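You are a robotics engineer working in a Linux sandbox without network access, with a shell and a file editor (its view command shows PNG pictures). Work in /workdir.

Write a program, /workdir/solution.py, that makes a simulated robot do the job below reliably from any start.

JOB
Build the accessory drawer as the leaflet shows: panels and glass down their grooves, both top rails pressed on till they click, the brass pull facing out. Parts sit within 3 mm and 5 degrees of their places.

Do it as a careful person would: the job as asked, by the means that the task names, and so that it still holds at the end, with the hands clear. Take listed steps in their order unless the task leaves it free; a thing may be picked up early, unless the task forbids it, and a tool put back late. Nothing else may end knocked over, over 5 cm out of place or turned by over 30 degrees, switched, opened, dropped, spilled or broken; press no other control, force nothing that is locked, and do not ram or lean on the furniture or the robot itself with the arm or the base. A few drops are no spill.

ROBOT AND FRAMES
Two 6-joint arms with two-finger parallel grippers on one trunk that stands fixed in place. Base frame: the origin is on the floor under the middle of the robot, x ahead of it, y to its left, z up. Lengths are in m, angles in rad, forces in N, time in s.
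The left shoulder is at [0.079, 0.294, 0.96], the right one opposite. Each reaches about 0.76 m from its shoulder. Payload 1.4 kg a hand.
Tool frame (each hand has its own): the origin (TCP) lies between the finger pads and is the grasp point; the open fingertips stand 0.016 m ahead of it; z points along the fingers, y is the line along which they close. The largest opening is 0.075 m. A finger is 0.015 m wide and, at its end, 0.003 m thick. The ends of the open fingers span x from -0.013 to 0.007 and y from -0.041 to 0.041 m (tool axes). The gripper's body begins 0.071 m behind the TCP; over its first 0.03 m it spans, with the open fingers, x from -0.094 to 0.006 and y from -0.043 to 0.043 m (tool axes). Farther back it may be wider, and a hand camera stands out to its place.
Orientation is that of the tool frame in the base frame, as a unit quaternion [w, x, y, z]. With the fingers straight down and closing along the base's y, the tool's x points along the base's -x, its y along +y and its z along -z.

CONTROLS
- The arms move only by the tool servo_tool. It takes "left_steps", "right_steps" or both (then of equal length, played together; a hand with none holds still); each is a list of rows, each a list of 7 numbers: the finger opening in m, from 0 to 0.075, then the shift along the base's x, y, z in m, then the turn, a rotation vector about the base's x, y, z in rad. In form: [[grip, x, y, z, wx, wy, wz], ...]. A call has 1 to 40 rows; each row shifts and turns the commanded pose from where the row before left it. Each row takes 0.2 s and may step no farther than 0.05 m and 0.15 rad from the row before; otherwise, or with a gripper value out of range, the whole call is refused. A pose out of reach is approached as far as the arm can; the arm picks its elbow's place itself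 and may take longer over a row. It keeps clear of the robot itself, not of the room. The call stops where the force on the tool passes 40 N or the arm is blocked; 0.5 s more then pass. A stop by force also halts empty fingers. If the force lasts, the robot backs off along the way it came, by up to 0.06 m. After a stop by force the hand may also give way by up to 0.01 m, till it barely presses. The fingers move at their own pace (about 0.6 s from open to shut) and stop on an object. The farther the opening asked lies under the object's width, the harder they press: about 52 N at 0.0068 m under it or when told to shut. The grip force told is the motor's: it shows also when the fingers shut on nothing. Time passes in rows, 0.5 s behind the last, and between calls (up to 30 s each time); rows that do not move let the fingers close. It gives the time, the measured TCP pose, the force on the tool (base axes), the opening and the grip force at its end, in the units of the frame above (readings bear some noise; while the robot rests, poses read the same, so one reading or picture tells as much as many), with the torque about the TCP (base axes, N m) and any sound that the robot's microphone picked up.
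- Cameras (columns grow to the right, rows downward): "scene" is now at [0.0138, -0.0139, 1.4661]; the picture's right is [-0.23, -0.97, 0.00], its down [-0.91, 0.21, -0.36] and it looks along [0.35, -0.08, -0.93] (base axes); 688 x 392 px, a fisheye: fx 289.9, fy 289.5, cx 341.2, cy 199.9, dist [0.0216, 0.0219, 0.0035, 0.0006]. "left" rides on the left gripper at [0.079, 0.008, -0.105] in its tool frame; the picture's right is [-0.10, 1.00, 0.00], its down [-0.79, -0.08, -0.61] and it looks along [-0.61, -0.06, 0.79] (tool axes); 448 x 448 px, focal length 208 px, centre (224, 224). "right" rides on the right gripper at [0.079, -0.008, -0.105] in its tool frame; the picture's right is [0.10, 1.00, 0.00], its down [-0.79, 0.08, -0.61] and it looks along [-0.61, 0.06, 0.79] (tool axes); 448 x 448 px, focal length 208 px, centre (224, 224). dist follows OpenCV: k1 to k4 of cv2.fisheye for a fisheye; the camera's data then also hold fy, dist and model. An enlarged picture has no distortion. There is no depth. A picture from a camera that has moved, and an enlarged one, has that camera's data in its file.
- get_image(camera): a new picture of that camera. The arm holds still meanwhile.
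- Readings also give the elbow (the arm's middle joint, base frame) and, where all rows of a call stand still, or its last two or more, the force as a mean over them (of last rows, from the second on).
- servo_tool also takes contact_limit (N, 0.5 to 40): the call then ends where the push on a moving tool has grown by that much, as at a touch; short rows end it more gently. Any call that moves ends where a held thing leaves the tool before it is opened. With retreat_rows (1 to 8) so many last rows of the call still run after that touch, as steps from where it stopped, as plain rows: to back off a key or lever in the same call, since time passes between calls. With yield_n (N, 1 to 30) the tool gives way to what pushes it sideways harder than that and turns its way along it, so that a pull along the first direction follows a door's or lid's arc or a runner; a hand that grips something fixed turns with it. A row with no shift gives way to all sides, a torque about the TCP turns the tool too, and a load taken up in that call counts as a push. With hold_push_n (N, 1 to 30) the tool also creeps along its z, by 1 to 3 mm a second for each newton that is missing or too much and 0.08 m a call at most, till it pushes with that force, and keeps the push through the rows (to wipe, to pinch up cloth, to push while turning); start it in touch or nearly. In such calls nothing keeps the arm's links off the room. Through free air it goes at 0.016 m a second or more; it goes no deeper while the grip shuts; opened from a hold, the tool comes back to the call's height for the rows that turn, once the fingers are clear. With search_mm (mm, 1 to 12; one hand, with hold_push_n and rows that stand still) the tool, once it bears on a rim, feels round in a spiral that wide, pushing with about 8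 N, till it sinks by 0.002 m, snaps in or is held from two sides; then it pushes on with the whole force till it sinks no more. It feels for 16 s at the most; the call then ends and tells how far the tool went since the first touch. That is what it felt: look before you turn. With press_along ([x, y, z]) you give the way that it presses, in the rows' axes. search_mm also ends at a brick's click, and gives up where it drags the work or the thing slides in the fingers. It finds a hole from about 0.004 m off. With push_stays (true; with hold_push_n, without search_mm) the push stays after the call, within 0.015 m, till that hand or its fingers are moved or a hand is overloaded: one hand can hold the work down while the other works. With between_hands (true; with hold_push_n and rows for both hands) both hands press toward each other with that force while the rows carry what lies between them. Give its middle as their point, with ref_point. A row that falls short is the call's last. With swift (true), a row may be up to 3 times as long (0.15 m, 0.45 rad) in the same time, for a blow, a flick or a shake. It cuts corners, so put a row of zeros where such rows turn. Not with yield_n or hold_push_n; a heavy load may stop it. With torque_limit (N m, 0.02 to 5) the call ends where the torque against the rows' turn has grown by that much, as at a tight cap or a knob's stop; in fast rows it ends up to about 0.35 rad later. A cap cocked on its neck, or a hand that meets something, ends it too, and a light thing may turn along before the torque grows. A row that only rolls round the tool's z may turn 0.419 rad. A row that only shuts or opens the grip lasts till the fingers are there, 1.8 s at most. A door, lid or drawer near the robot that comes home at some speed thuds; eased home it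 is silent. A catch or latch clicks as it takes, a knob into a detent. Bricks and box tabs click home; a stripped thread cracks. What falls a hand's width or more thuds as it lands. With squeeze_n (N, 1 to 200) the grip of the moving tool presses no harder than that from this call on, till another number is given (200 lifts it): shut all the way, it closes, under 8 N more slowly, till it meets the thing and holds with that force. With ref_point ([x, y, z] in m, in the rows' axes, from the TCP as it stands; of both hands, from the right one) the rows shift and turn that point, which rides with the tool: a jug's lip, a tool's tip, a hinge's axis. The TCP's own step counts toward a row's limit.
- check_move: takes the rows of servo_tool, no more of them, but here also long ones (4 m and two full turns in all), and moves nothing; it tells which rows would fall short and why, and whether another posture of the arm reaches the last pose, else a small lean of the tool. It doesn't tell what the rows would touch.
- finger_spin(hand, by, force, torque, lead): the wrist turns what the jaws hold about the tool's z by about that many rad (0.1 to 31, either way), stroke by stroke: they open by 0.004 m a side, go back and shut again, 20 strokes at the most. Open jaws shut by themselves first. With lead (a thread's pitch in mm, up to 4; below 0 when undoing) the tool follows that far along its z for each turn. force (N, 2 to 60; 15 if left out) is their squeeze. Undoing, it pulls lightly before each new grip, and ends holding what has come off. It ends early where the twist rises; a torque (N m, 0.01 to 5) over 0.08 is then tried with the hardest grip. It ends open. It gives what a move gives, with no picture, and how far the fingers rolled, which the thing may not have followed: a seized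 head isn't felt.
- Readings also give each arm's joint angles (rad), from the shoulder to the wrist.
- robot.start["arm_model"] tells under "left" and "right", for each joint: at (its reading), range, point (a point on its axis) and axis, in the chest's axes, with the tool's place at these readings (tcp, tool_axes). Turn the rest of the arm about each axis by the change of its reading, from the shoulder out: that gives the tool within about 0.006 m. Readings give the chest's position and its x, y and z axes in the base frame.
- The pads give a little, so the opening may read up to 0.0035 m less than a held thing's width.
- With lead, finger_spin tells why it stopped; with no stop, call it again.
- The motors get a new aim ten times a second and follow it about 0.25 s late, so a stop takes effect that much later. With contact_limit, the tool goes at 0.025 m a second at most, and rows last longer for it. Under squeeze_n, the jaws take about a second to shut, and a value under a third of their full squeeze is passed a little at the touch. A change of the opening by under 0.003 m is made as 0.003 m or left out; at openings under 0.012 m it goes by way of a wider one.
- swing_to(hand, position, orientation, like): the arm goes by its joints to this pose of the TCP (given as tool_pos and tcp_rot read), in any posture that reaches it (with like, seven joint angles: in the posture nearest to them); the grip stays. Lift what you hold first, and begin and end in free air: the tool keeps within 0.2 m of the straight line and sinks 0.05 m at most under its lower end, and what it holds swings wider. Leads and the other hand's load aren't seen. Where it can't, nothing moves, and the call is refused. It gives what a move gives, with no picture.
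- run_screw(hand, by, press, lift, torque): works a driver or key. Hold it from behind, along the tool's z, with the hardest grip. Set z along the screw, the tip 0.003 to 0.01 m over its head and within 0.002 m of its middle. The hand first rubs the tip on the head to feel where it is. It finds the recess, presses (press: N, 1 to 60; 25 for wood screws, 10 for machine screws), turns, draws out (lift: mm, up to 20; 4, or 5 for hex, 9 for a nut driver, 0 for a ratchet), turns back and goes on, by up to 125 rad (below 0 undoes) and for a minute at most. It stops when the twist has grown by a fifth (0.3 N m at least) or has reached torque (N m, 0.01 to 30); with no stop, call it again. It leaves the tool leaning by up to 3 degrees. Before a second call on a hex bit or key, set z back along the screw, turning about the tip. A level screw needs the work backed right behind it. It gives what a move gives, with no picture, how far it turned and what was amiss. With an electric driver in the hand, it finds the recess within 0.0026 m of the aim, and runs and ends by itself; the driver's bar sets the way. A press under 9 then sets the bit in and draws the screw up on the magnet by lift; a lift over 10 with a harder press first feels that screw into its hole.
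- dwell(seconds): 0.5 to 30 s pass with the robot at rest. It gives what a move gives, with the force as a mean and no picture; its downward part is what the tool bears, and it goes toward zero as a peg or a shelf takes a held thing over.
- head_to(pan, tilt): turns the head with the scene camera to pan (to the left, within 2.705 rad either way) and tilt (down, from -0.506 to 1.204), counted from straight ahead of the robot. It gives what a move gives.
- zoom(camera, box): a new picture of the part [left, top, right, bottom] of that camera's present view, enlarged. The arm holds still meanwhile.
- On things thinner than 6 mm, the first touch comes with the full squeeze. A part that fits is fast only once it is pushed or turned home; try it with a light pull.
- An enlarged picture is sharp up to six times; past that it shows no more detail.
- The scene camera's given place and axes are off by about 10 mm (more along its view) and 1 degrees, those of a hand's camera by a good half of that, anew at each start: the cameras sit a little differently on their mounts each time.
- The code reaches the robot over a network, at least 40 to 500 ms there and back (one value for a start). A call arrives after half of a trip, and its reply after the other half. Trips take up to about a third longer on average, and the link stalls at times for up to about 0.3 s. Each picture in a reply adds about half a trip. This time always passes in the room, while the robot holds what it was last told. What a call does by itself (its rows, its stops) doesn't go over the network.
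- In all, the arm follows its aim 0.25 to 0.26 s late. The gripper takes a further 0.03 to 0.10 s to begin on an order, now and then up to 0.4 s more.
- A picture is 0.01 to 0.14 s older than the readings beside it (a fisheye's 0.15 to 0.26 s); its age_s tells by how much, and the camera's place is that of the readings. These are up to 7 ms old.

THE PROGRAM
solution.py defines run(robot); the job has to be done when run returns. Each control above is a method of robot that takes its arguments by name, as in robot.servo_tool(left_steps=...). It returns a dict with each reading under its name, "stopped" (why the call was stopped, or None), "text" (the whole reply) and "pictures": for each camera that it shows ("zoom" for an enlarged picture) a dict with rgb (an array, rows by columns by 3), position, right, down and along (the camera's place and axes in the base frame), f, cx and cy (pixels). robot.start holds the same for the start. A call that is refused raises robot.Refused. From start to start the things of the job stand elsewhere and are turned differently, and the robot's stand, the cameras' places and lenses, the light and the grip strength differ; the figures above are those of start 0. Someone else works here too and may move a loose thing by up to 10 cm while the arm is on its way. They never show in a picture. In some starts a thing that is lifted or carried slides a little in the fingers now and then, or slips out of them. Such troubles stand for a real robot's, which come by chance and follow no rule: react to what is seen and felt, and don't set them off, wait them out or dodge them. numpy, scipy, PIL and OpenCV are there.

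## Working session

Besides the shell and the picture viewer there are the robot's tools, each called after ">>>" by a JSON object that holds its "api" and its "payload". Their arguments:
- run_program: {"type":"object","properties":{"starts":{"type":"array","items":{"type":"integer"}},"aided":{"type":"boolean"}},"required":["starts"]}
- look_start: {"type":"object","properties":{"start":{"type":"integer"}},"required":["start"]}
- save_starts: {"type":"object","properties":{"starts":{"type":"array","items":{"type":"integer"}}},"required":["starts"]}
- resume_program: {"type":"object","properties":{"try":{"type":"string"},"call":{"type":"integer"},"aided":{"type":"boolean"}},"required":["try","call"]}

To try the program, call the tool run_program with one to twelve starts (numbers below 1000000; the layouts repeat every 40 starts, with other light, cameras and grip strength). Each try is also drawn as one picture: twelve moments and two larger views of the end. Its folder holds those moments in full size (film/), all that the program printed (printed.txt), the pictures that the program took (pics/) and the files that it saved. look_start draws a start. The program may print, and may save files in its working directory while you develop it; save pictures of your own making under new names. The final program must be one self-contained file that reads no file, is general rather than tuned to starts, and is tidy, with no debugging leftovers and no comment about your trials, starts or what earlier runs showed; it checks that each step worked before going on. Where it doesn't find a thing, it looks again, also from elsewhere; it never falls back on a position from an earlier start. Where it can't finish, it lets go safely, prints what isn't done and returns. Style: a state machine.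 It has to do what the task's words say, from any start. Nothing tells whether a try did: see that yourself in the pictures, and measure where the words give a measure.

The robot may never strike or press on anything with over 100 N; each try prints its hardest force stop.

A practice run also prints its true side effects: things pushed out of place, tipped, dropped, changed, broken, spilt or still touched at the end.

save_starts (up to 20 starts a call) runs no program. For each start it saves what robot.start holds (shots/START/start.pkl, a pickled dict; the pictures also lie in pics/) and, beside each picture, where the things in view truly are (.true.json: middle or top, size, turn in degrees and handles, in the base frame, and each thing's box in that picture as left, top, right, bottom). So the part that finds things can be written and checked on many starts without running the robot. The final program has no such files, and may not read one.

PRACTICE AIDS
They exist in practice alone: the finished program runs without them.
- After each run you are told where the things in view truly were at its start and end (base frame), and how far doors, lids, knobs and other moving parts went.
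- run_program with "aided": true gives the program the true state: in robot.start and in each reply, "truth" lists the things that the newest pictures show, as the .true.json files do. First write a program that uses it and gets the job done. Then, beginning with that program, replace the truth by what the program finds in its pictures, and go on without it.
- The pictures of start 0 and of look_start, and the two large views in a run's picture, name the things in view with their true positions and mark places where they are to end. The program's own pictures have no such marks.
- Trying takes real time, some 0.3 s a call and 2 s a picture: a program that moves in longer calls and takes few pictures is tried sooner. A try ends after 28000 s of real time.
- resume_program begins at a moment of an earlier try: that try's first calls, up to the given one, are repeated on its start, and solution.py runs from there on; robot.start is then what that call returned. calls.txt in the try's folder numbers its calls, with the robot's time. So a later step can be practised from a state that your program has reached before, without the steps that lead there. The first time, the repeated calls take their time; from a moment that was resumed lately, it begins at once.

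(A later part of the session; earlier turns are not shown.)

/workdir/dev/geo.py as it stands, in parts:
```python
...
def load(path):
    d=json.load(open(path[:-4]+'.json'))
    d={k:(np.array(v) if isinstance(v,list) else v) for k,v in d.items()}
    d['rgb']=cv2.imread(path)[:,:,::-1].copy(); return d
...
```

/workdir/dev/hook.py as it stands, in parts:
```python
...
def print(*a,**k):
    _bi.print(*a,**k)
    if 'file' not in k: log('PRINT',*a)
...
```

```bash
cd /workdir && cat src/d_world.py
```

```text
# ---------------------------------------------------------------- what is known of the scene

HALF_TURN = spot(0, 0, 0, 180)


class Drawer(Body):
    name = 'drawer floor'
    DOUBT = spread([0, 0, 1.5], [5, 5, 0])
    DEPTH = 0.037

    def __init__(self):
        super().__init__(drawer_shape())


class Part(Body):
    """A loose part, and the seats in the drawer that it may take.

    DOUBT: how well its pose is known when it is first seen.
    TILTS: yaw, pitch and roll in which it may rest, in degrees.
    DEPTH: how far the fingers reach down beside it.
    ENTRY: its height over the seat when the guides begin to take it.
    PLAY: how far off it may be then, lengthwise and across.
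    SURE: the share of its edges that must show for it to count as found.
    """
    TURNS = [np.eye(4), HALF_TURN]
    HOLES = ()
    CLICKS = False
    SURE = 0.7
    rack = None

    def __init__(self, name, shape, seats):
        super().__init__(shape)
        self.name, self.seats = name, seats
        self.ends = shape.half * [[-1, 0, -1], [1, 0, -1]]
        self.found = False
        self.done = False

    def offset_from(self, frame):
        """How far the two ends of the part's underside are from where they would be in that pose."""
        return apply(inv(frame) @ self.world, self.ends) - self.ends

    def in_guides(self, frame):
        """Whether the part is on its way down to that pose, or there."""
        offset = self.offset_from(frame)
        return abs(offset[:, :2]).max() < 0.004 and -0.004 < offset[:, 2].max() < self.ENTRY - 0.004

    def guided_doubt(self):
        """How the part may lie in its guides."""
        length, _, height = self.shape.half / MM
        return spread(np.array([0.3 / height, 1.5 / length, 0.3 / length]) / DEG, [0.4, 0.3, 2.5])

    def slide_doubt(self):
        """How the part may have slid between the fingers that hold it."""
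        to_own = twist_map(self.local)
        return to_own @ spread([0, 5, 0], [4, 0, 0.3 * self.DEPTH / MM]) @ to_own.T

    def end_boxes(self):
        box = block(-0.03, 0.03, -0.02, 0.02, -0.04, min(2 * self.shape.half[2], 0.075))
        return [apply(self.world, box + end) for end in self.ends]

    def tilted(self, frame):
        turns = Rotation.from_euler('ZYX', self.TILTS, degrees=True).as_matrix()
        return [pose(rot_z(yaw_of(frame)) @ turn, frame[:3, 3]) for turn in turns]


class Panel(Part):
    DOUBT = spread([2, 0.3, 1.5], [6, 4, 0.5])
    TILTS = [(0, 0, 0), (0, 0, 6), (0, 0, -6)]
    DEPTH, ENTRY, PLAY = 0.03, 0.072, np.array([1.0, 0.8]) * MM
    SURE = 0.6

    def __init__(self, name, shape, seats, rack):
        super().__init__(name, shape, seats)
        self.rack = rack


class Rail(Part):
    DOUBT = spread([12, 3, 2], [5, 5, 5])
    TILTS = [(0, 0, 0), (0, 5, 0), (0, -5, 0), (0, 0, 28), (0, 0, -28)]
    DEPTH, ENTRY, PLAY = 0.011, 0.009, np.array([0.6, 0.6]) * MM
    HOLES = HOLES
    CLICKS = True


class Pull(Part):
    DOUBT = spread([7, 3, 5], [4, 4, 4])
    TILTS = [(yaw, 0, roll) for yaw in (0, 180) for roll in (4, 16, 32)]
    DEPTH, ENTRY, PLAY = 0.012, 0.0144, np.array([1.2, 0.7]) * MM
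    TURNS = [np.eye(4)]
    SURE = 0.45


def drawer_parts():
    """The parts in the leaflet's order."""
    level = FLOOR_TOP + PANEL_HALF
    sides = [spot(x, 0, level, 90) for x in (139, -139)]
    rails = [spot(x, 0, POST_TOP + 6, 90) for x in (139, -139)]
    return [Panel('back panel', panel_shape(133), [spot(0, 99, level)], spot(280, 0, PANEL_HALF, 90)),
            Panel('first side panel', panel_shape(93), sides, spot(-215, 30, PANEL_HALF, 90)),
            Panel('second side panel', panel_shape(93), sides, spot(-280, 30, PANEL_HALF, 90)),
            Panel('glass pane', glass_shape(), [spot(0, -99, level)], spot(215, 0, PANEL_HALF, 90)),
            Rail('first top rail', rail_shape(), rails),
            Rail('second top rail', rail_shape(), rails),
            Pull('brass pull', pull_shape(), [spot(0, -105.9, level + PANEL_HALF - 11.4)])]


class World:
    """Takes pictures, and keeps the poses of the hands and of all things up to date."""
    AREA = ((0.16, 0.8), (-0.8, 0.65))

    def __init__(self, robot):
        self.robot = robot
        self.arms = [Arm(name, robot.start) for name in HANDS]
        self.head = Body()
        self.board = Body(board_shape())
        self.drawer = Drawer()
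        self.parts = drawer_parts()
        self.glass = self.parts[3]
        self.room = Body(room_shape())
        self.backdrop = Body(backdrop_shape(), self.board)
        self.clicks = 0

    @property
    def things(self):
        return [self.board, self.drawer] + [part for part in self.parts if part.found]

    @property
    def to_do(self):
        return [part for part in self.parts if not part.done]

    def other(self, arm):
        return self.arms[1 - self.arms.index(arm)]

    def obstacles(self, *apart):
        return [self.room, self.backdrop] + [t for t in self.things if not any(t.rides_on(b) for b in apart)]

    def free_seats(self, part):
        return [seat for seat in part.seats
                if not any(other.done and near(other.local, seat, 360, 10) for other in self.parts)]

    def listen(self, reply):
        self.clicks += any(word in str(reply.get('heard')) for word in ('snap', 'click'))
        return reply

    def update(self, reading):
        self.listen(reading)
        for arm in self.arms:
            arm.update(reading)

    # pictures

    def zoom(self, name, box):
        return self.listen(self.robot.zoom(camera=name, box=[int(v) for v in box]))['pictures']['zoom']

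    def close_view(self, points, arm=None):
        """An enlarged picture of these points, from the head or from a hand."""
        name, camera = (arm.name, arm.camera) if arm else ('scene', self.head)
        lens = self.robot.start['pictures'][name]
        size = np.array(lens['rgb'].shape[1::-1])
        pixels = np.clip(to_pixels(lens, apply(inv(camera.world), points)), 0, size)
        low, high = pixels.min(0), pixels.max(0)
        half = int(np.clip((high - low).max() / 2 + 6, 40, size.min() / 2))
        middle = np.clip((low + high) // 2, half, size - half)
        return View(self.zoom(name, np.r_[middle - half, middle + half]), camera)

    def hand_view(self, arm, thing=None):
        """The hand camera's picture, enlarged if it is meant to show the small pull."""
        if isinstance(thing, Pull):
            return self.close_view(apply(thing.world, 1.8 * thing.shape.box), arm)
        return View(self.robot.get_image(camera=arm.name)['pictures'][arm.name], arm.camera)

    def overview(self):
        return [View(self.zoom('scene', (x, 100, x + 175, 275)), self.head) for x in (130, 260, 390)]

    # fitting

    def fit(self, views, bodies, unknowns):
        return Fit(views, bodies, unknowns, self.things + [body for arm in self.arms for body in arm.bodies])

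    def best_pose(self, body, frames, doubt, views):
        """Fit the body from each of these poses and keep the best; returns its support."""
        results = []
        for enough in (-np.inf, 0.75):
            for frame in frames:
                body.expect(frame, doubt)
                results.append((self.fit(views, [body], [body]).search(enough).support(), frame, body.local, body.cov))
            results.sort(key=lambda result: -result[0])
            frames = [frame for support, frame, _, _ in results[:1] if support < 0.75]
        body.expect(*results[0][2:])
        return results[0][0]

    def observe(self, views, marks, thing=None, doubts=None):
        """Fit the thing, and the hands that took the pictures, against the marks.

        Each has a narrow doubt, and a wide one for when the narrow one explains little.
        Returns how well the thing shows, and how well the marks show to the camera that sees them worst.
        """
        cameras = [view.camera for view in views]
        arms = [arm for arm in self.arms if arm.camera in cameras]
        unknowns = {arm.hand: (arm.hand.cov, arm.hand.cov + 4 * arm.DRIFT) for arm in arms}
        if self.head in cameras:
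            unknowns[self.drawer] = self.drawer.DOUBT / 30, self.drawer.DOUBT / 4
        if thing:
            unknowns[thing] = doubts
        starts, results = [body.local for body in unknowns], []
        for wide in (0, 1):
            for (body, choice), start in zip(unknowns.items(), starts):
                body.expect(start, choice[wide])
            fit = self.fit(views, marks + [thing] * bool(thing), list(unknowns)).search(0.8 if len(views) > 2 else 0.9)
            shows = (fit.support(thing and [thing]),
                     min(fit.support(marks, [view for view in views if view.camera is camera]) for camera in cameras))
            results.append((fit.support() - 0.04 * wide, shows, [dict(vars(body)) for body in unknowns]))
            if min(shows) > 0.72:
                break
        _, shows, states = max(results, key=lambda result: result[0])
        for body, state in zip(unknowns, states):
            vars(body).update(state)
        for arm in arms:
            arm.learn() if shows[1] > 0.45 else arm.predict()
        return shows

    # finding things

    def calibrate_hand(self, arm):
        """Find how the hand's camera sits on its mount, from the outline of the fingers."""
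        view = View(self.zoom(arm.name, (110, 130, 340, 360)), arm.camera)
        if Fit([view], arm.fingers, [arm.camera], [arm.hand]).search().support() < 0.7:
            arm.camera.expect(arm.camera.prior, arm.camera.prior_cov)
            return False
        arm.camera.loosen(spread(0.02, 0.1))
        return True

    def find_board(self, views):
        """The board lies level, so it also tells how the head camera sits."""
        self.head.expect(told_pose(views[0].lens), spread(1, [8, 8, 14]))
        plan = Plan(views, BOARD_TOP, self.AREA, 6 * MM)
        for place in plan.find((437.5, 167.5), -AMBER, np.arange(-110, -69) * DEG, 3):
            self.head.local = self.head.prior
            self.board.expect(flat_pose(*place), spread([0, 0, 2], [20, 20, 0]))
            if Fit(views, [self.board], [self.head, self.board], []).search().support() > 0.45:
                return True
        return False

    def find_drawer(self, views):
        yaw = yaw_of(self.drawer.world)
        plan = Plan(views, BOARD_TOP + 0.01, self.AREA, 5 * MM)
        frames = [flat_pose(*place) for place in plan.find((150, 110), -DARK, yaw + np.arange(-90, 90, 2) * DEG, 4)]
        return self.best_pose(self.drawer, frames, spread([0, 0, 3], [9, 9, 0]), views) > 0.5

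    def tell_front(self):
        """The glass has the narrower grooves."""
        frame = self.drawer.world
        views = [self.close_view(apply(frame, block(x - 15, x + 15, y - 15, y + 15, 0, PIN_TOP) * MM))
                 for x in (-139, 139) for y in (-99, 99)]
        supports = [self.best_pose(self.drawer, [frame @ turn], self.drawer.DOUBT / 80, views) for turn in Part.TURNS]
        self.drawer.local = frame @ Part.TURNS[np.argmax(supports)]
        return np.ptp(supports) > 0.02

    def guesses(self, part, views):
        """Poses in which the part might rest, the likeliest first."""
        if part.rack is not None:
            yield self.board.world @ part.rack
        half = part.shape.half
        plan = Plan(views, BOARD_TOP + 2 * half[2], self.AREA, 2.5 * MM)
        known = np.concatenate([thing.blocks for thing in self.things] + [self.backdrop.blocks[1:]])
        plan.blank(views[0].camera.world[:3, 3], known[1:])
        tint = -DARK if part.shape.tint is None else part.shape.tint
        for place in plan.find(half[:2] / MM, tint, np.arange(0, np.pi, 2 * MM / half[0]), 3, part.HOLES):
            yield flat_pose(*place, BOARD_TOP + half[2])

    def find_part(self, part, views, arm=None):
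        """Search where it was and in a seat below that, then the whole work area."""
        part.attach(None)
        seats = [self.drawer.world @ seat for seat in self.free_seats(part)]
        last = [part.world] + [seat for seat in seats if norm((seat - part.world)[:2, 3]) < 0.015]
        part.found = part.found and self.best_pose(part, last, part.DOUBT / 4, views) > 0.6
        for frame in [] if part.found else self.guesses(part, views):
            close = [self.close_view(apply(frame, part.shape.box), arm)]
            if self.best_pose(part, part.tilted(frame), part.DOUBT, close) > part.SURE:
                part.found = True
                break
        return part.found

    def survey(self):
        """Find the board, the drawer and the panels, which together fix the head camera's place."""
        views = self.overview()
        if not (self.find_board(views) and self.find_drawer(views)):
            return False
        for part in self.parts[:4]:
            self.find_part(part, views)
        for thing in self.things[1:]:
            thing.loosen(spread([0, 0, 0.5], [4, 4, 0]))
        self.fit(views, self.things, [self.head] + self.things).refine()
        return self.tell_front()

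    def follow_drawer(self, views):
        drawer, last = self.drawer, self.drawer.local
        if self.best_pose(drawer, [last], drawer.DOUBT, views) > 0.55 or self.find_drawer(views):
            return True
        drawer.local = last
        return False

    def refresh(self):
        """Follow what has moved, and search for what is missing; returns whether the drawer is seen."""
        views = self.overview()
        if not self.follow_drawer(views):
            return False
        for part in self.to_do:
            self.find_part(part, views)
        return True

    # looking closely

    def marks(self, apart=None):
        """What stands fast, to place the hands by."""
        fast = [self.board, self.drawer] + [part for part in self.parts if part.done]
        return [mark for mark in fast if mark is not apart]

    def locate(self, arm):
        """Place the hand by its own picture; returns how well the marks show."""
        return self.observe([self.hand_view(arm)], self.marks())[1]

    def glance(self, arm, thing, doubt):
        """Place the hand and the thing by the hand's own picture; returns how well the thing shows."""
        return self.observe([self.hand_view(arm, thing)], self.marks(thing), thing, (doubt, doubt))[0]

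    def examine(self, arm, thing):
        """A first look from the hand at the thing that it is to take; returns how well that shows."""
        if isinstance(thing, Pull):
            self.locate(arm)
            frames = [thing.world] + thing.tilted(thing.world)
            return self.best_pose(thing, frames, thing.DOUBT, [self.hand_view(arm, thing)])
        return self.glance(arm, thing, thing.DOUBT / 2)

    def see_load(self, arm):
        """Find how the part lies in the hand; returns how well it and the marks show."""
        part = arm.load
        views = [self.hand_view(arm), self.close_view(np.vstack([part.box, self.drawer.box]))]
        if isinstance(part, Pull):
            views.append(self.hand_view(arm, part))
        pinched = spread(0.7, 0.6)
        return self.observe(views, self.marks(), part, [pinched + part.slide_doubt() * k for k in (0.05, 1)])

    def compare(self, task, watcher, doubt=None):
        """Place the part against its goal, from the head and from a watching hand.

        Without a doubt given, the part is taken to be in its guides. Returns how well all shows.
        """
        part, holder = task.thing, task.thing.parent
        wide = spread(1, 3) + (part.slide_doubt() if holder else 0)
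        if doubt is None:
            lifted = to_twist(inv(task.over_goal(0)) @ part.world) * [0, 1, 0, 0, 0, 1]
            part.parent, part.local, doubt = task.base, task.goal @ from_twist(lifted), part.guided_doubt()
        boxes, marks, views = part.end_boxes(), [task.base], []
        if isinstance(part, Pull):
            boxes, marks = [np.vstack(boxes)] + self.glass.end_boxes(), [task.base, self.glass]
            views = [self.close_view(boxes[0], task.arm)]
            task.arm.loosen(spread(0.3, np.sqrt(doubt[5, 5]) / MM))
        views += [self.close_view(np.vstack(boxes))] + [self.close_view(box, watcher) for box in boxes]
        shows = self.observe(views, marks, part, (doubt, wide))
        part.attach(holder)
        return min(shows)
```

```bash
cd /workdir && cat src/f_plan.py
```

```text
# ---------------------------------------------------------------- planning

def pinches():
    """Tool poses with the fingertips at the origin, and a cost for how they lean."""
    return [(spot(0, 0, 6 * abs(np.sin(lean * DEG)), flip) @ pose(tool_turn(0, lean * DEG)) @ spot(0, 0, -16),
             (lean / 25) ** 2) for lean, flip in product(range(-28, 50, 7), (0, 180))]


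class Grasps:
    """Tool poses in a thing's frame: as the fingers come to it, and once they have shut on it."""
    SPAN = {Panel: 60, Rail: 90, Pull: 15}
    STYLES = {  # height of the fingertips in mm, roll and skew against the part in degrees, cost
        Panel: [(6, 0, 0, 0)],
        Rail: [(-4.2, 0, 0, 0), (-1, 0, 0, 3), (2.3, 0, 0, 10), (-4.2, 0, 25, 6), (-4.2, 0, -25, 6)],
        Pull: [(-2.5, 0, 0, 0), (-1, 0, 0, 0.5), (-1, -5, 0, 2), (1, -5, 0, 5)]}

    def __init__(self, rows, gape):
        self.take, self.hold, self.width, self.cost = map(np.array, zip(*rows))
        self.opening = self.width + gape

    @classmethod
    def of_part(cls, part):
        span, rows = cls.SPAN[type(part)], []
        for tool, cost in pinches():
            for along, (tips, roll, skew, extra) in product(range(-span, span + 1, 15), cls.STYLES[type(part)]):
                rows.append((spot(along, 0, tips, skew) @ pose(rot_x(roll * DEG)) @ tool, spot(along, 0, tips) @ tool,
                             2 * part.shape.half[1], cost + extra + (along / min(35, 0.7 * span)) ** 2))
            for roll in (0, -20) * isinstance(part, Pull):
                endwise = spot(0, -4, -2) @ pose(rot_x(roll * DEG) @ rot_z(np.pi / 2)) @ tool
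                rows.append((endwise, endwise, 2 * part.shape.half[0], cost + 6))
        return cls(rows, 0.024 if isinstance(part, Panel) else 0.015)

    @classmethod
    def of_drawer(cls, with_back):
        places = [(spot(x, y, 60, yaw), 0.022) for x in (-139, 139) for y in (-99, 99) for yaw in (0, 90)]
        places += [(spot(x, 99, 60), 0.008) for x in (-70, 0, 70)] * with_back
        return cls([(place @ tool, place @ tool, width, cost) for place, width in places for tool, cost in pinches()], 0.02)


class Transfer:
    """One hand takes a thing with one grasp to a goal on the drawer or on the board."""

    def __init__(self, thing, arm, grasps, index, base, goal, entry=0.0):
        self.thing, self.arm, self.index, self.base, self.goal, self.entry = thing, arm, index, base, goal, entry
        self.origin = thing.world
        self.take, self.hold = grasps.take[index], grasps.hold[index]
        self.width, self.opening = grasps.width[index], grasps.opening[index]

    def over_thing(self, height):
        return raised(self.thing.world @ self.take, height)

    def over_goal(self, height):
        return raised(self.base.world @ self.goal, height)

    def turn_back(self, board):
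        """Make the part's rack, or the place that it came from, the goal."""
        self.base, self.goal, self.entry = board, self.thing.rack, RACK_TOP * MM
        if self.goal is None:
            self.goal, self.entry = inv(board.world) @ self.origin, 0.0

    @property
    def gripped(self):
        return max(self.width - 3.5 * MM, self.width / 4) < self.arm.opening < self.width + 1.5 * MM


class Planner:
    """Chooses hands, grasps and places from what the arms can reach."""
    EXTRA_MOVE, HOPELESS = 5.0, 60.0

    def __init__(self, world):
        self.world = world
        self.grasps = {part: Grasps.of_part(part) for part in world.parts}
        self.picks = {}

    def crowding(self, arm, tools, openings, obstacles):
        """A cost that grows as the gripper nears the obstacles."""
        cost = np.zeros(len(tools))
        for opening in np.unique(openings):
            hull, same = arm.hull(opening), openings == opening
            free = clearance(apply(tools[same], hull), obstacles, 0.08 * np.maximum(-hull[:, 2] - 0.01, 0), 0.02)
            tips = np.vstack([hull[hull[:, 2] > 0] + np.array([x, y, 0]) * MM for x in (-5, 5) for y in (-3, 3)])
            tight = clearance(apply(tools[same], tips), obstacles, 0, 0.01) < -2 * MM
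            cost[same] = np.where(free > -0.5 * MM, 2.0 * tight, np.inf)
        return cost

    def access_costs(self, part, arm, frame, holds):
        """Cost of having the hand at each of these grasps while the part rests in this pose."""
        grasps, tools = self.grasps[part], frame @ holds
        cost = arm.strain(tools) + np.minimum(arm.strain(raised(tools, 0.04)), 12) / 2
        usable = np.isfinite(cost)
        others = self.world.obstacles(part)
        cost[usable] += self.crowding(arm, tools[usable], grasps.opening[usable], others + [Body(part.shape, None, frame)])
        cost[usable] += self.crowding(arm, tools[usable], grasps.width[usable], others)
        return cost

    def pick_costs(self, part, arm):
        if (part, arm) not in self.picks:
            grasps = self.grasps[part]
            self.picks[part, arm] = grasps.cost + (self.access_costs(part, arm, part.world, grasps.take) if part.found else 0)
        return self.picks[part, arm]

    def seat_costs(self, part, arm, seat, drawers):
        """Cost of each grasp for setting the part into this seat, for each pose of the drawer."""
        world, grasps = self.world, self.grasps[part]
        around = [Body(world.drawer.shape), Body(part.shape, None, seat)]
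        if isinstance(part, Pull):
            around += [Body(other.shape, None, place) for other in world.parts[:-1] for place in other.seats]
        usable = np.isfinite(self.crowding(arm, seat @ grasps.hold, grasps.opening, around))
        tools = drawers[:, None] @ (seat @ grasps.hold[usable])
        cost = np.full((len(drawers), len(usable)), np.inf)
        cost[:, usable] = arm.strain(tools) + arm.strain(raised(tools, part.ENTRY + 0.016))
        return cost + 2 * np.maximum(grasps.cost - 3, 0)

    def effort(self, part, seat, drawers):
        """Least cost of seating the part, at once or after a change of grasp, for each pose of the drawer."""
        best = np.full(len(drawers), self.HOPELESS)
        for arm, turn in product(self.world.arms, part.TURNS):
            picks = self.pick_costs(part, arm)
            if np.isfinite(picks).any():
                seats = self.seat_costs(part, arm, seat @ turn, drawers)
                best = np.minimum(best, (picks + seats).min(1))
                if not isinstance(part, Panel):
                    best = np.minimum(best, picks.min() + self.EXTRA_MOVE + (self.grasps[part].cost + seats).min(1))
        return best

    def shared_efforts(self, part, drawers):
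        """For each free seat that the part may take, the effort for it and for its twin."""
        seats = self.world.free_seats(part)
        twins = [other for other in self.world.to_do if other.seats is part.seats and other is not part]
        return np.array([self.effort(part, seat, drawers) + sum(self.effort(twin, rest, drawers) for twin in twins)
                         for seat, rest in zip(seats, seats[::-1])])

    def to_seat(self, part, seats):
        """The cheapest transfer of the part to one of these seats, after its cost."""
        drawer, best = self.world.drawer, (np.inf, None)
        for arm, seat in product(self.world.arms, seats):
            cost = self.pick_costs(part, arm) + self.seat_costs(part, arm, seat, drawer.world[None])[0]
            if cost.min() < best[0]:
                best = cost.min(), Transfer(part, arm, self.grasps[part], cost.argmin(), drawer, seat, part.ENTRY)
        return best

    def free_places(self, part):
        """Poses on the board in which the part would rest clear of everything."""
        world, half = self.world, part.shape.half
        places = np.array([spot(side * x, y, 0, yaw) for side in (-1, 1) for x in range(230, 420, 30)
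                           for y in range(-135, 136, 30) for yaw in range(0, 360, 30)])
        outline = Shape([block(*np.outer(half[:2] / MM + [12, 22], [-1, 1]).ravel(), 4, 5)]).hull
        spots = abs(apply(places, outline))
        places = places[(spots[..., 0].min(1) > 0.195) & (spots.max(1) < [0.45, 0.18, 1]).all(1)]
        places = places[clearance(apply(world.board.world @ places, outline), world.obstacles(part)) > 0]
        rest = pose(rot_x(16 * DEG * isinstance(part, Pull)))
        return places @ raised(rest, -apply(rest, part.shape.hull)[:, 2].min())

    def to_board(self, part, seats, drawer):
        """The best transfer to a free place from which the part is easy to seat, after its cost."""
        world, grasps, best = self.world, self.grasps[part], (np.inf, None)
        places = self.free_places(part)
        frames = world.board.world @ places
        for arm in world.arms:
            picks = self.pick_costs(part, arm)
            later = grasps.cost + np.min([self.seat_costs(part, arm, seat @ turn, drawer[None])[0]
                                          for seat, turn in product(seats, part.TURNS)], 0).clip(0, 20)
            strain = arm.strain(frames[:, None] @ grasps.hold)
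            rough = (picks + strain).min(1) + (later + strain).min(1) + norm((frames - part.world)[:, :3, 3])
            for k in np.argsort(rough)[:min(5, np.isfinite(rough).sum())]:
                access = self.access_costs(part, arm, frames[k], grasps.hold)
                cost = (picks + access).min() + (later + access).min() + self.EXTRA_MOVE
                if cost < best[0]:
                    best = cost, Transfer(part, arm, grasps, (picks + access).argmin(), world.board, places[k])
        return best

    def drawer_paths(self):
        """Ways to slide the drawer between the racks and to turn it there, in the board's frame."""
        start = inv(self.world.board.world) @ self.world.drawer.world
        for y, way in product((0, -25, -50), (1, -1)):
            middle = spot(0, y, 0, yaw_of(start) / DEG)
            shares = np.linspace(0, 1, int(norm((middle - start)[:3, 3]) / 0.015) + 2)
            yield np.array([between(start, middle, share) for share in shares]
                           + [middle @ spot(0, 0, 0, way * turn) for turn in range(6, 181, 6)])

    def best_drawer_path(self):
        """The path after which the rest of the job is easiest, and the loose parts in its way."""
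        world, best = self.world, (np.inf, None, [])
        paths = list(self.drawer_paths())
        firsts = {id(part.seats): part for part in world.to_do[::-1]}.values()
        efforts = sum(self.shared_efforts(part, world.board.world @ np.concatenate(paths)).min(0) for part in firsts)
        outline = Shape([block(-158, 158, -118, 118, 4, 5)]).hull
        loose = [part for part in world.to_do if part.found and not isinstance(part, Panel)]
        for path, effort in zip(paths, np.split(efforts, np.cumsum([len(path) for path in paths]))):
            spots, steps = apply(world.board.world @ path, outline), np.arange(len(path))
            free = clearance(spots, world.obstacles(world.drawer, *loose))
            blocked = np.cumsum(free < min(free[0], 0)) > 0
            met = [np.cumsum(clearance(spots, [part]) < 0.005) * steps > 0 for part in loose]
            cost = np.where(blocked, np.inf, effort + self.EXTRA_MOVE * ((steps > 0) + sum(met)) + 0.15 * steps)
            end = cost.argmin()
            if cost[end] < best[0]:
                best = cost[end], path[:end + 1], [part for part, hit in zip(loose, met) if hit[end]]
        return best[1:]

    def drag_along(self, path):
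        """The transfer that takes the drawer farthest along the path."""
        world, options = self.world, []
        grasps = Grasps.of_drawer(world.parts[0].done)
        for arm in world.arms:
            tools = (world.board.world @ path)[:, None] @ grasps.hold
            strain = np.maximum.accumulate(arm.strain(tools) + arm.strain(raised(tools, 0.05)) / 2)
            usable = np.flatnonzero(strain[1] < 6)
            usable = usable[np.isfinite(self.crowding(arm, tools[0, usable], grasps.opening[usable], world.obstacles()))]
            for k in usable:
                free = clearance(apply(tools[:, k], arm.hull(grasps.opening[k])), world.obstacles(world.drawer))
                count = np.cumprod((strain[:, k] < 6) & (free > min(0.012, free[0] - MM))).sum()
                if count > 1:
                    cost = grasps.cost[k] + strain[count - 1, k] - count + self.EXTRA_MOVE * (count < len(path))
                    options.append((cost, Transfer(world.drawer, arm, grasps, k, world.board, path[:count])))
        return min(options, key=lambda option: option[0])[1] if options else None

    def next_transfer(self):
        """What to move next, or None if there is no way."""
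        world, self.picks = self.world, {}
        part, drawer = world.to_do[0], world.drawer.world
        for seat, turn in product(world.free_seats(part), part.TURNS):
            if part.in_guides(drawer @ seat @ turn):
                return self.to_seat(part, [seat @ turn])[1]
        efforts = self.shared_efforts(part, drawer[None])[:, 0]
        if part is world.parts[0] or efforts.min() > 2 * self.EXTRA_MOVE:
            path, in_the_way = self.best_drawer_path()
            if in_the_way:
                transfer = self.to_board(in_the_way[0], in_the_way[0].seats, world.board.world @ path[-1])[1]
            else:
                transfer = self.drag_along(path) if len(path) > 1 else None
            if transfer:
                return transfer
        seat = world.free_seats(part)[efforts.argmin()]
        options = [self.to_seat(part, seat @ part.TURNS)]
        if options[0][0] > self.EXTRA_MOVE and not isinstance(part, Panel):
            options.append(self.to_board(part, [seat], drawer))
        return min(options, key=lambda option: option[0])[1]

    def lookout(self, transfer):
        """A pose from which the free hand sees the part's ends meet their guides, or None."""
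        world, worker, part = self.world, transfer.arm, transfer.thing
        arm, head = world.other(worker), world.head.world[:3, 3]
        frames = [transfer.over_goal(height) for height in (transfer.entry, 0, transfer.entry + 0.05)]
        busy = [worker.posed(worker.within_reach(frame @ transfer.hold)) for frame in frames]
        ends = apply(frames[0], part.ends)

        def sight(eye, bodies):
            rays = (ends - eye) / norm(ends - eye)[:, None]
            seen = ~ray_hits(eye, ends, np.concatenate([body.planes for body in bodies]), 1.0, -0.008)
            return seen[:, None, None] * (np.eye(3) - rays[:, :, None] * rays[:, None])

        options = []
        for heading, dip, distance in product(range(0, 360, 15), (12, 22, 32, 42, 52), (0.25, 0.3, 0.37, 0.45, 0.55)):
            turn = tool_turn(heading * DEG, (75 - dip) * DEG)
            eye = ends.mean(0) - distance * tool_turn(heading * DEG, (90 - dip) * DEG)[:, 2]
            tool = pose(turn, eye - turn @ arm.camera.local[:3, 3])
            if arm.strain(tool) < 3:
                bodies = arm.posed(arm.solve(tool))
                sights = sight(head, busy[0] + bodies) + sight(eye, busy[0]) * 0.5 / distance + 0.05 * np.eye(3)
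                broadside = abs(frames[0][:2, 1] @ rot_z(heading * DEG)[:2, 0])
                blur = np.sqrt(np.trace(inv(sights), axis1=1, axis2=2)).sum()
                options.append((blur + 1.5 * abs(broadside - 0.8) + 0.1 * arm.strain(tool) + (distance < 0.3), tool, bodies))
        others = sum(busy, worker.bodies) + [Body(part.shape, None, frame) for frame in frames] + world.obstacles()
        roomiest = (0.028, None)
        for _, tool, bodies in sorted(options, key=lambda option: option[0]):
            free = clearance(np.vstack([body.hull for body in bodies[:4] + bodies[5:]]), others)
            if free > 0.045:
                return tool
            if free > roomiest[0] + 0.002:
                roomiest = free, tool
        return roomiest[1]
```

```bash
cd /workdir && cat src/g_job.py; cat dev/mk; ls dev; cat dev/hook.py; cat dev/rec.py
```

```text
# ---------------------------------------------------------------- the state machine

class Job:
    """Each state is a method that returns the next state, or None at the end."""
    STEADY = spread(0.4, 0.8)
    ARRIVED = spread(0.8, 3)
    PATIENCE = 8

    def __init__(self, robot):
        self.robot = robot
        self.world = World(robot)
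        self.mover = Mover(self.world)
        self.planner = Planner(self.world)
        self.task = self.watcher = self.offset = None
        self.troubles = self.misses = 0

    def run(self):
        state = self.wake
        while state is not None:
            try:
                state = state()
            except (Trouble, self.robot.Refused) as trouble:
                print('%s: %s' % (state.__name__, trouble))
                self.troubles += 1
                state = self.recover if self.troubles < 2 * self.PATIENCE else None
        left = [part.name for part in self.world.to_do]
        print('Not done: %s.' % ', '.join(left) if left else 'The drawer is built.')

    # looking and deciding

    def wake(self):
        for arm in self.world.arms:
            calibrated = self.world.calibrate_hand(arm)
            self.mover.park(arm)
            if not calibrated:
                self.world.calibrate_hand(arm)
        return self.survey

    def survey(self):
        for pan, tilt in ((0, 1.06), (-0.15, 1.0), (0.1, 1.1)):
            self.world.update(self.robot.head_to(pan=pan, tilt=tilt))
            if self.world.survey():
                return self.look_round
        print('The work board and the drawer floor were not found.')
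        return None

    def look_round(self):
        for arm in sorted(self.world.arms, key=lambda arm: arm is not self.watcher):
            self.mover.park(arm)
        if self.troubles >= self.PATIENCE or not self.world.to_do:
            return None
        if not self.world.refresh():
            raise Trouble('the drawer is not to be seen')
        if not self.world.to_do[0].found:
            raise Trouble('the %s is not to be seen' % self.world.to_do[0].name)
        return self.plan

    def plan(self):
        self.task = self.planner.next_transfer()
        if self.task is None:
            raise Trouble('no hand can bring the %s to its place' % self.world.to_do[0].name)
        return self.approach

    # taking hold

    def approach(self):
        task, arm, thing = self.task, self.task.arm, self.task.thing
        self.mover.park(self.world.other(arm))
        arm.grip = task.opening
        self.mover.travel(arm, task.over_thing(thing.DEPTH + 0.04))
        if self.world.examine(arm, thing) < 0.45:
            raise Trouble('the %s is not where it was seen' % thing.name)
        if near(task.origin, thing.world, 8, 12):
            return self.descend
        self.troubles += 0.5
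        return self.plan

    def descend(self):
        task, arm, thing = self.task, self.task.arm, self.task.thing
        for height in (thing.DEPTH + 0.012, 0.001, 0, 0, 0):
            self.mover.straight(arm, task.over_thing(height))
            if self.world.glance(arm, thing, thing.DOUBT / 16) < 0.35:
                raise Trouble('the %s has moved' % thing.name)
            if near(task.over_thing(0), arm.hand.world, 3, 1 + 120 * thing.DEPTH):
                return self.grasp
        if near(task.over_thing(0), arm.hand.world, 5, 5):
            return self.grasp
        raise Trouble('the fingers do not get round the %s' % thing.name)

    def grasp(self):
        task, arm, thing = self.task, self.task.arm, self.task.thing
        self.mover.set_grip(arm, 0)
        if not task.gripped:
            raise Trouble('the fingers did not shut squarely on the %s' % thing.name)
        if thing is self.world.drawer:
            return self.drag
        begun = task.entry and thing.in_guides(task.over_goal(0))
        slip = to_twist(inv(arm.hand.world) @ task.over_thing(0)) * [0, 1, 0, 1, 0, 1]
        thing.parent, thing.local, arm.load = arm.hand, from_twist(slip) @ inv(task.hold), thing
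        return self.watch if begun else self.lift

    def drag(self):
        """Slide the drawer along its path, correcting each step by where it has got to."""
        world, arm, drawer = self.world, self.task.arm, self.world.drawer
        for step, frame in enumerate(world.board.world @ np.r_[self.task.goal[1:], self.task.goal[-1:]]):
            before = arm.hand.world
            self.mover.straight(arm, frame @ inv(drawer.world) @ before, 0.04)
            turn = yaw_of(arm.hand.world @ inv(before))
            drawer.local = flat_pose(*arm.hand.world[:2, 3], turn) @ inv(flat_pose(*before[:2, 3], 0)) @ drawer.local
            if step % 2 == 1:
                world.best_pose(drawer, [drawer.local], drawer.DOUBT, [world.close_view(drawer.box)])
            if not near(arm.aim, arm.tool, 25, 70):
                raise Trouble('the drawer does not follow the hand')
        return self.release

    def check_load(self):
        part_shows, marks_show = self.world.see_load(self.task.arm)
        if not self.task.gripped or part_shows < 0.3:
            raise Trouble('the %s does not show in the hand' % self.task.thing.name)
        if marks_show < 0.45:
            raise Trouble('the drawer is not where it was seen')

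    def lift(self):
        self.mover.lift_clear(self.task.arm)
        self.check_load()
        return self.carry

    # setting down

    def move_over_goal(self, height, speed=0.04):
        self.mover.straight(self.task.arm, self.task.over_goal(height) @ inv(self.task.thing.local), speed)

    def measure(self, doubt=None):
        """Find how far the part's ends are from the goal."""
        task, part = self.task, self.task.thing
        if self.world.compare(task, self.watcher, doubt) < 0.55:
            self.world.locate(self.watcher)
            if self.world.compare(task, self.watcher, self.ARRIVED) < 0.45:
                raise Trouble('the %s or its place is not where it should be' % part.name)
        self.offset = part.offset_from(task.over_goal(0))

    def carry(self):
        task = self.task
        self.mover.travel(task.arm, task.over_goal(task.entry + 0.032) @ inv(task.thing.local))
        self.check_load()
        return self.watch if task.entry else self.lay_down

    def lay_down(self):
        for height in (0.008, 0.0):
            self.move_over_goal(height)
        return self.release

    def watch(self):
        tool, self.watcher = self.planner.lookout(self.task), self.task.arm
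        if tool is not None:
            self.watcher = self.world.other(self.task.arm)
            self.watcher.grip = 0.075
            self.mover.travel(self.watcher, tool)
            self.world.locate(self.watcher)
        self.world.clicks = self.misses = 0
        return self.align

    def align(self):
        task, part = self.task, self.task.thing
        for attempt in range(12):
            self.measure(self.STEADY if attempt else self.ARRIVED)
            gaps = self.offset[:, 2] - task.entry
            if gaps.max() < -0.004 and part.in_guides(task.over_goal(0)):
                return self.lower
            roll = to_twist(inv(task.over_goal(0)) @ part.world)[0]
            error = max((abs(self.offset[:, :2]) / part.PLAY).max(), np.ptp(gaps) / (1.5 * MM), abs(roll) / DEG)
            if error < 1 + attempt / 8 and gaps.max() < 0.008:
                return self.enter
            self.move_over_goal(task.entry + (0.0045 if error < 4 else 0.009))
        raise Trouble('the %s cannot be held over its place' % part.name)

    def enter(self):
        task = self.task
        for _ in range(2):
            heights = self.offset[:, 2]
            self.mover.rise(task.arm, task.entry - 0.009 - heights.mean(), 0.03)
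            self.measure(2 * self.STEADY)
            if self.offset[:, 2].max() < task.entry - 0.004:
                return self.lower
            if self.offset[:, 2].max() > task.entry - 0.0012:
                break
        self.misses += 1
        if self.misses > 5:
            raise Trouble('the %s does not go in' % task.thing.name)
        self.mover.relax(task.arm)
        self.mover.rise(task.arm, task.entry + 0.008 - self.offset[:, 2].min())
        return self.align

    def lower(self):
        clicks = self.task.thing.CLICKS
        for _ in range(3):
            if self.offset[:, 2].max() < (0.003 if clicks else 0.0012):
                break
            self.mover.rise(self.task.arm, -self.offset[:, 2].mean() - 0.004, 0.04)
            self.measure()
        return self.press if clicks else self.release

    def press(self):
        for force in (14, 22, 30):
            if not self.world.clicks:
                self.mover.press(self.task.arm, force)
        return self.release

    def release(self):
        self.mover.let_go(self.task.arm, self.task.opening)
        return self.check if self.task.base is self.world.drawer else self.look_round

    def check(self):
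        part = self.task.thing
        self.measure()
        if (abs(self.offset) > np.array([2.8, 2, 2]) * MM).any():
            raise Trouble('the %s does not sit in its place' % part.name)
        if part.CLICKS and not self.world.clicks and self.offset[:, 2].mean() > 0.7 * MM:
            raise Trouble('the %s has not clicked home' % part.name)
        part.parent, part.local, part.done = self.world.drawer, self.task.goal, True
        self.troubles = 0
        return self.look_round

    # when something went wrong

    def recover(self):
        task = self.task
        if task and task.arm.load:
            self.mover.set_grip(task.arm, 0)
            if task.arm.opening > task.width / 4:
                return self.regain if self.troubles < self.PATIENCE else self.give_up
        if task and (task.arm.load or not task.arm.parked):
            self.mover.let_go(task.arm, max(task.opening, task.arm.opening + 0.01 * (task.arm.grip == 0)))
        return self.look_round

    def regain(self):
        """With the part still in the hand: get clear, look again, and go on or take it back."""
        task, arm = self.task, self.task.arm
        self.mover.park(self.world.other(arm))
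        self.mover.relax(arm)
        if clearance(arm.load.hull, self.world.obstacles(arm.hand)) < 0.015:
            self.mover.lift_clear(arm)
        self.world.follow_drawer(self.world.overview())
        self.check_load()
        if self.troubles > 2 or np.isinf(arm.strain(task.over_goal(task.entry) @ inv(arm.load.local))):
            task.turn_back(self.world.board)
        return self.carry

    def give_up(self):
        """Set the part down where it came from."""
        task = self.task
        task.turn_back(self.world.board)
        self.mover.park(self.world.other(task.arm))
        self.mover.travel(task.arm, task.over_goal(0.04) @ inv(task.thing.local))
        return self.lay_down


def run(robot):
    Job(robot).run()
#!/bin/sh
cd /workdir; cat src/*.py dev/rec.py dev/hook.py $@ > solution.py; python3 -m pyflakes solution.py 2>/dev/null; python3 -c "import runpy; runpy.run_path('solution.py')"
bench.py
c1.pkl
c2.pkl
calls.py
cases.py
cmp.py
det.pkl
e1.py
e2.py
e3.py
e4.py
e5.py
e6.py
e7.py
e8.py
ed.py
feas.py
fing.py
g1.py
g2.py
g3.py
geo.py
hook.py
kin.py
mk
mont.py
path.py
pic.py
reach.py
rec.py
replay.py
simplan.py
tools.py
track.py
np.set_printoptions(precision=2,suppress=True,linewidth=170)
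import functools as _ft
def _wrap(cls,name,after=None,before=None):
    f=getattr(cls,name)
    @_ft.wraps(f)
    def g(s,*a,**k):
        if before: before(s,*a,**k)
        r=f(s,*a,**k)
        if after: after(s,r,*a,**k)
        return r
    setattr(cls,name,g)
def _nm(b): return getattr(b,'name','board')
_fits=[]
_wrap(World,'fit',lambda w,r,*a: _fits.append(r))
def _obs(w,shows,views,marks,thing=None,doubts=None):
    arms=[a for a in w.arms if any(v.camera is a.camera for v in views)]
    k=int(len(_fits)>1 and _fits[1].support()-0.04>_fits[0].support()); fit=w._last=_fits[k]
    sup=lambda bs:'/'.join('%02.0f'%(100*fit.support(bs,[v])) for v in views)
    log('  ',w.robot.n,'obs'+['','n','W'][len(_fits)-1+k],' '.join(a.name[0]+tw(inv(a.tool)@a.hand.world) for a in arms),'M',sup(marks),*(['T',sup([thing]),'d'+tw(inv(thing.prior)@thing.local)] if thing else []))
_wrap(World,'observe',_obs,lambda *a: _fits.clear())
_wrap(World,'best_pose',lambda w,r,b,fr,d,v: log('  ',w.robot.n,'best',_nm(b),'%.2f'%r,show(b.world)),lambda *a: _fits.clear())
_wrap(World,'listen',lambda w,r,rd: log('  ',w.robot.n,'HEARD',rd['heard']) if rd.get('heard') else None)
def _task(p,t):
    if t: log('TASK',t.thing.name,t.arm.name,'to',_nm(t.base),'take',show(t.take),'goal',show(t.goal if t.goal.ndim==2 else t.goal[-1]),t.goal.shape[:-2])
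_wrap(Planner,'next_transfer',_task)
_wrap(Planner,'lookout',lambda p,r,t: log('   lookout',r is not None and show(r)))
_wrap(Job,'measure',lambda j,r,d=None: log('      OFF',(j.offset/MM).ravel().round(1),'roll %.1f'%(to_twist(inv(j.task.over_goal(0))@j.task.thing.world)[0]/DEG),'lead',((j.task.arm.aim-j.task.arm.tool)[:3,3]/MM).round(0),'inhand',tw(j.task.hold@inv(j.task.arm.hand.world)@j.task.thing.world)))
_wrap(Mover,'set_grip',lambda m,r,a,o: log('   grip',a.opening))
_wrap(Mover,'stand',lambda m,r,a,c,**k: log('   push',k['hold_push_n'],a.force,show(a.tool)) if k.get('hold_push_n') else None)
for _n,_f in list(vars(Job).items()):
    if callable(_f) and _f.__code__.co_argcount==1 and _n not in ('run','check_load') and not hasattr(_f,'__wrapped__'):
        _wrap(Job,_n,None,lambda j,_n=_n: log(j.robot.n,'%.0fs'%j.robot.t,_n.upper()))
import builtins as _bi
def print(*a,**k):
    _bi.print(*a,**k)
    if 'file' not in k: log('PRINT',*a)
def run(robot):
    global JOB
    JOB=Job(Recorder(robot))
    try: JOB.run()
    except Exception:
        import traceback; log(traceback.format_exc()); print('CRASH',traceback.format_exc()[-300:])
import pickle as _pk, time as _tm
class Recorder:
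    def __init__(s,robot):
        s._r=robot; s.start=robot.start; s.Refused=robot.Refused; s.n=0; s.f=open('log.pkl','wb'); s.truth={}; s.t=0
        s._put('start',{},robot.start)
    def _put(s,name,args,r):
        r=dict(r); r['pictures']={c:{k:v for k,v in p.items() if k!='rgb'} for c,p in r.get('pictures',{}).items()}
        s.t=r.get('time_s',s.t)
        _pk.dump((s.n,name,args,r),s.f); s.f.flush()
    def __getattr__(s,name):
        def call(**a):
            s.n+=1
            try: r=getattr(s._r,name)(**a)
            except s.Refused as e:
                s._put(name,a,{'refused':str(e)}); raise
            s._put(name,a,r); return r
        return call
def show(T):
    e=Rotation.from_matrix(T[:3,:3]).as_euler('ZYX',degrees=True)
    return '(%.1f %.1f %.1f | y%.1f p%.1f r%.1f)'%(*T[:3,3]*1000,*e)
def tw(T):
    t=to_twist(T); return '[%.1f %.1f %.1f|%.1f %.1f %.1f]'%(*t[:3]/DEG,*t[3:]/MM)
def sd(c):
    t=np.sqrt(np.diag(c)); return '<%.2f %.2f %.2f deg %.2f %.2f %.2f mm>'%(*t[:3]/DEG,*t[3:]/MM)
_logf=None
def log(*a):
    global _logf
    if _logf is None: _logf=open('dbg.txt','w')
    print(*a,file=_logf,flush=True)
np.set_printoptions(precision=2,suppress=True,linewidth=170)
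```

```bash
cd /workdir && dev/mk; cat dev/e8.py; cat dev/ed.py; cat dev/simplan.py; cat dev/tools.py | head -60
```

```text
def run(robot):
    import re
    w=World(robot); m=Mover(w); rng=np.random.default_rng(0); out=[]
    for arm in w.arms: m.park(arm)
    for arm in w.arms:
        m.travel(arm,pose(tool_turn(0,0),(0.38,0.15*arm.side,1.0)))
        n=0
        while n<260:
            R=tool_turn(rng.uniform(-np.pi,np.pi),rng.uniform(-28,49)*DEG); y=arm.side*rng.uniform(-0.25,0.5); z=rng.choice([0.765,0.765,0.8,0.84,0.9])
            A=pose(R,(0.34,y,z)); B=pose(R,(0.2,y,z))
            if arm.room(arm.solve(A))<0.1 or arm.room(arm.solve(pose(R,(0.25,y,z))))<0.05: continue
            n+=1
            a1=arm.solve(A); fr=[arm.tool]+[arm.tool_at(arm.angles+(a1-arm.angles)*k/6) for k in range(1,7)]+[shift(x=-0.005*k)@A for k in range(1,34)]
            g=float(rng.choice([0.03,0.063]))
            rows=[[g,*map(float,(b-a)[:3,3]),*map(float,rotvec(b[:3,:3]@a[:3,:3].T))] for a,b in chain(fr)]
            try: r=robot.check_move(**{arm.name+'_steps':rows})
            except robot.Refused as e: print(e); continue
            out.append((arm.name,fr,g,{k:v for k,v in r.items() if k!='pictures'}))
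        m.park(arm)
    _pk.dump(out,open('self.pkl','wb')); print(len(out),out[0][3].keys(),out[0][3]['text'][:600])
def sub(f,a,b):
    f=__import__('glob').glob('/workdir/src/'+f+'*')[0] if '/' not in f else f
    s=open(f).read(); assert s.count(a)==1,(f,a,s.count(a)); open(f,'w').write(s.replace(a,b))
# plans the whole job on the true layouts, teleporting things
exec(open('/workdir/dev/tools.py').read())
for s in [int(a) for a in sys.argv[1:]] or range(40):
    w=true_world(s); w.head.local=pose(place=(0.02,0,1.47)); P=Planner(w); out=[]; t=time.time()
    for a in w.arms:
        a.tool=a.tool_at(a.rest_angles); a.predict()
        for l,f in zip(a.links,a.joint_frames(a.rest_angles)[1:]): l.local=f
    while w.to_do and len(out)<14:
        T=P.next_transfer()
        if T is None: out.append('FAIL '+w.to_do[0].name); break
        lean=np.degrees(np.arcsin(-T.hold[2,0])); tag=T.arm.name[0].upper()
        if T.thing is w.drawer:
            out.append('DRAG%s %.0f>%.0f,y%.0f(l%.0f)'%(tag,yaw_of(T.goal[0])/DEG,yaw_of(T.goal[-1])/DEG,T.goal[-1][1,3]/MM,lean)); w.drawer.local=w.board.world@T.goal[-1]
        elif T.base is w.board:
            out.append('STAGE%s %s(%.1f)'%(tag,T.thing.name[-4:],P.pick_costs(T.thing,T.arm)[T.index])); T.thing.local=w.board.world@T.goal
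        else:
            c=P.pick_costs(T.thing,T.arm)[T.index]+P.seat_costs(T.thing,T.arm,T.goal,w.drawer.world[None])[0,T.index]
            for f,sg in zip(T.arm.fingers,(1,-1)): f.local=shift(y=sg*T.width/2)
            lo=P.lookout(T)
            out.append('%s%.1f/%s'%(tag,c,'NO' if lo is None else '%.0f'%(100*norm((lo@w.other(T.arm).camera.local-T.over_goal(0))[:2,3])))); T.thing.parent=w.drawer; T.thing.local=T.goal; T.thing.done=True; T.thing.found=True
    print(s,' '.join(out),'%.0fs'%(time.time()-t),flush=True)
import glob,pickle,json,time,sys,os
import numpy as np,cv2
os.system("rm -f /tmp/a.png")
np.set_printoptions(precision=3,suppress=True,linewidth=170)
for f in sorted(glob.glob('/workdir/src/*.py')): exec(compile(open(f).read(),f,'exec'))
def overlay(view,bodies,scenery=None,k=1,step=5):
    im=np.asarray(view.lens['rgb'])[...,::-1].copy()
    if k!=1: im=cv2.resize(im,None,fx=k,fy=k,interpolation=cv2.INTER_CUBIC)
    cols=[(0,0,255),(0,200,0),(255,0,255),(255,100,0),(0,140,255),(200,200,0)]
    for i,b in enumerate(bodies):
        if not len(b.shape.points): continue
        p,px,n=view.edge_points(b,scenery or bodies,step/k,5000)
        for u,v in (px+.5)*k-.5: cv2.circle(im,(int(round(u*4)),int(round(v*4))),3,cols[i%6],-1,cv2.LINE_AA,2)
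    return im
def mont(ims,cols,size=None,out='/tmp/a.png'):
    size=size or ims[0].shape[1]
    ims=[cv2.resize(i,(size,int(i.shape[0]*size/i.shape[1])),interpolation=cv2.INTER_AREA if i.shape[1]>size else cv2.INTER_CUBIC) for i in ims]
    h=max(i.shape[0] for i in ims); rows=(len(ims)+cols-1)//cols
    W=np.zeros((rows*h,cols*size,3),np.uint8)
    for k,i in enumerate(ims): W[k//cols*h:k//cols*h+i.shape[0],k%cols*size:(k%cols+1)*size]=i
    cv2.imwrite(out,W)
def label(im,t):
    cv2.putText(im,str(t),(4,16),cv2.FONT_HERSHEY_SIMPLEX,0.55,(0,0,0),3); cv2.putText(im,str(t),(4,16),cv2.FONT_HERSHEY_SIMPLEX,0.55,(0,255,255),1); return im
def show(T):
    e=Rotation.from_matrix(T[:3,:3]).as_euler('ZYX',degrees=True)
    return '(%.1f %.1f %.1f | y%.1f p%.1f r%.1f)'%(*T[:3,3]*1000,*e)
def tw(T):
    t=to_twist(T); return '[%.2f %.2f %.2f deg %.1f %.1f %.1f mm]'%(*t[:3]/DEG,*t[3:]/MM)
def sd(c):
    t=np.sqrt(np.diag(c)); return '<%.2f %.2f %.2f deg %.2f %.2f %.2f mm>'%(*t[:3]/DEG,*t[3:]/MM)
def load_log(d):
    out=[]; f=open(d+'/log.pkl','rb')
    while True:
        try: out.append(pickle.load(f))
        except EOFError: return out
class EndOfLog(BaseException): pass
class Replay:
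    class Refused(Exception): pass
    def __init__(s,d):
        s.d=d; s.log=load_log(d); s.n=0; s.t=0
        fs=sorted((f for f in os.listdir(d+'/pics') if f.endswith('png') and not f.startswith('000')),key=lambda f:int(f.split('_')[0]))
        s.files=dict(zip([e[0] for e in s.log[1:] if e[3].get('pictures')],fs)); s.start=s.get(0)
    def get(s,n):
        r=dict(s.log[n][3]); s.t=r.get('time_s',s.t)
        if 'refused' in r: raise s.Refused(r['refused'])
        r['pictures']={c:dict(p,rgb=cv2.imread(s.d+'/pics/'+(s.files[n] if n else '000_%s.png'%c))[...,::-1]) for c,p in r['pictures'].items()}
        return r
    def __getattr__(s,name):
        def call(**a):
            s.n+=1
            if s.n>=len(s.log) or s.log[s.n][1]!=name: raise EndOfLog((s.n,name))
            return s.get(s.n)
        return call
def true_things(s):
    T={}
    for c in ('scene','left','right'):
        for t in json.load(open(f'/workdir/shots/{s%40}/pics/000_{c}.true.json'))['things']:
            if 'size' in t: T[(t['name'],tuple(t['centre']))]=t
    return list(T.values())
log=print
```

```bash
cd /workdir && export OMP_NUM_THREADS=1 && python3 - <<'E'
import pickle,re,numpy as np
d=pickle.load(open('runs/017_start9/self.pkl','rb'))
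print(len(d))
for x in d[:6]:
    print(x[0],x[2],x[1][7][:3,3],[ (k,v) for k,v in x[3].items() if 'short' in k])
E
```

```text
520
left 0.063 [0.335      0.45130432 0.765     ] [('left hand would fall short', "row 31, 32, 33, 34, 35, 36, 37, 38, 39 (row 31: the arm would meet the robot's body; short by 0.005 m and 0.0 rad; no clear posture reaches the last pose from here; it does with the tool turned by [-0.209, -0.157, -0.035] rad about the base axes)")]
left 0.03 [0.335      0.15609592 0.84      ] [('left hand would fall short', "row 33, 34, 35, 36, 37, 38, 39 (row 33: the arm would meet the robot's body; short by 0.005 m and 0.0 rad; no clear posture reaches the last pose from here)")]
left 0.03 [0.335      0.21153883 0.84      ] [('left hand would fall short', "row 33, 34, 35, 36, 37, 38, 39 (row 33: the arm would meet the robot's body; short by 0.007 m and 0.0 rad; no clear posture reaches the last pose from here)")]
left 0.03 [0.335      0.19572502 0.8       ] [('left hand would fall short', "row 37, 38, 39 (row 37: the arm would meet the robot's body; short by 0.005 m and 0.0 rad; no clear posture reaches the last pose from here)")]
left 0.063 [ 0.335     -0.0796318  0.84     ] [('left hand would fall short', "row 32, 33, 34, 35, 36, 37, 38, 39 (row 32: the arm would meet the robot's body; short by 0.006 m and 0.0 rad; no clear posture reaches the last pose from here)")]
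left 0.063 [ 0.335      -0.10111522  0.765     ] [('left hand would fall short', "row 21, 22, 23, 24, 25, 26, 27, 28, 29, 30, 31, 32, 33, 34, 35, 36, 37, 38, 39 (row 21: the arm would meet the robot's body; short by 0.003 m and 0.0 rad; no clear posture reaches the last pose from here)")]
```

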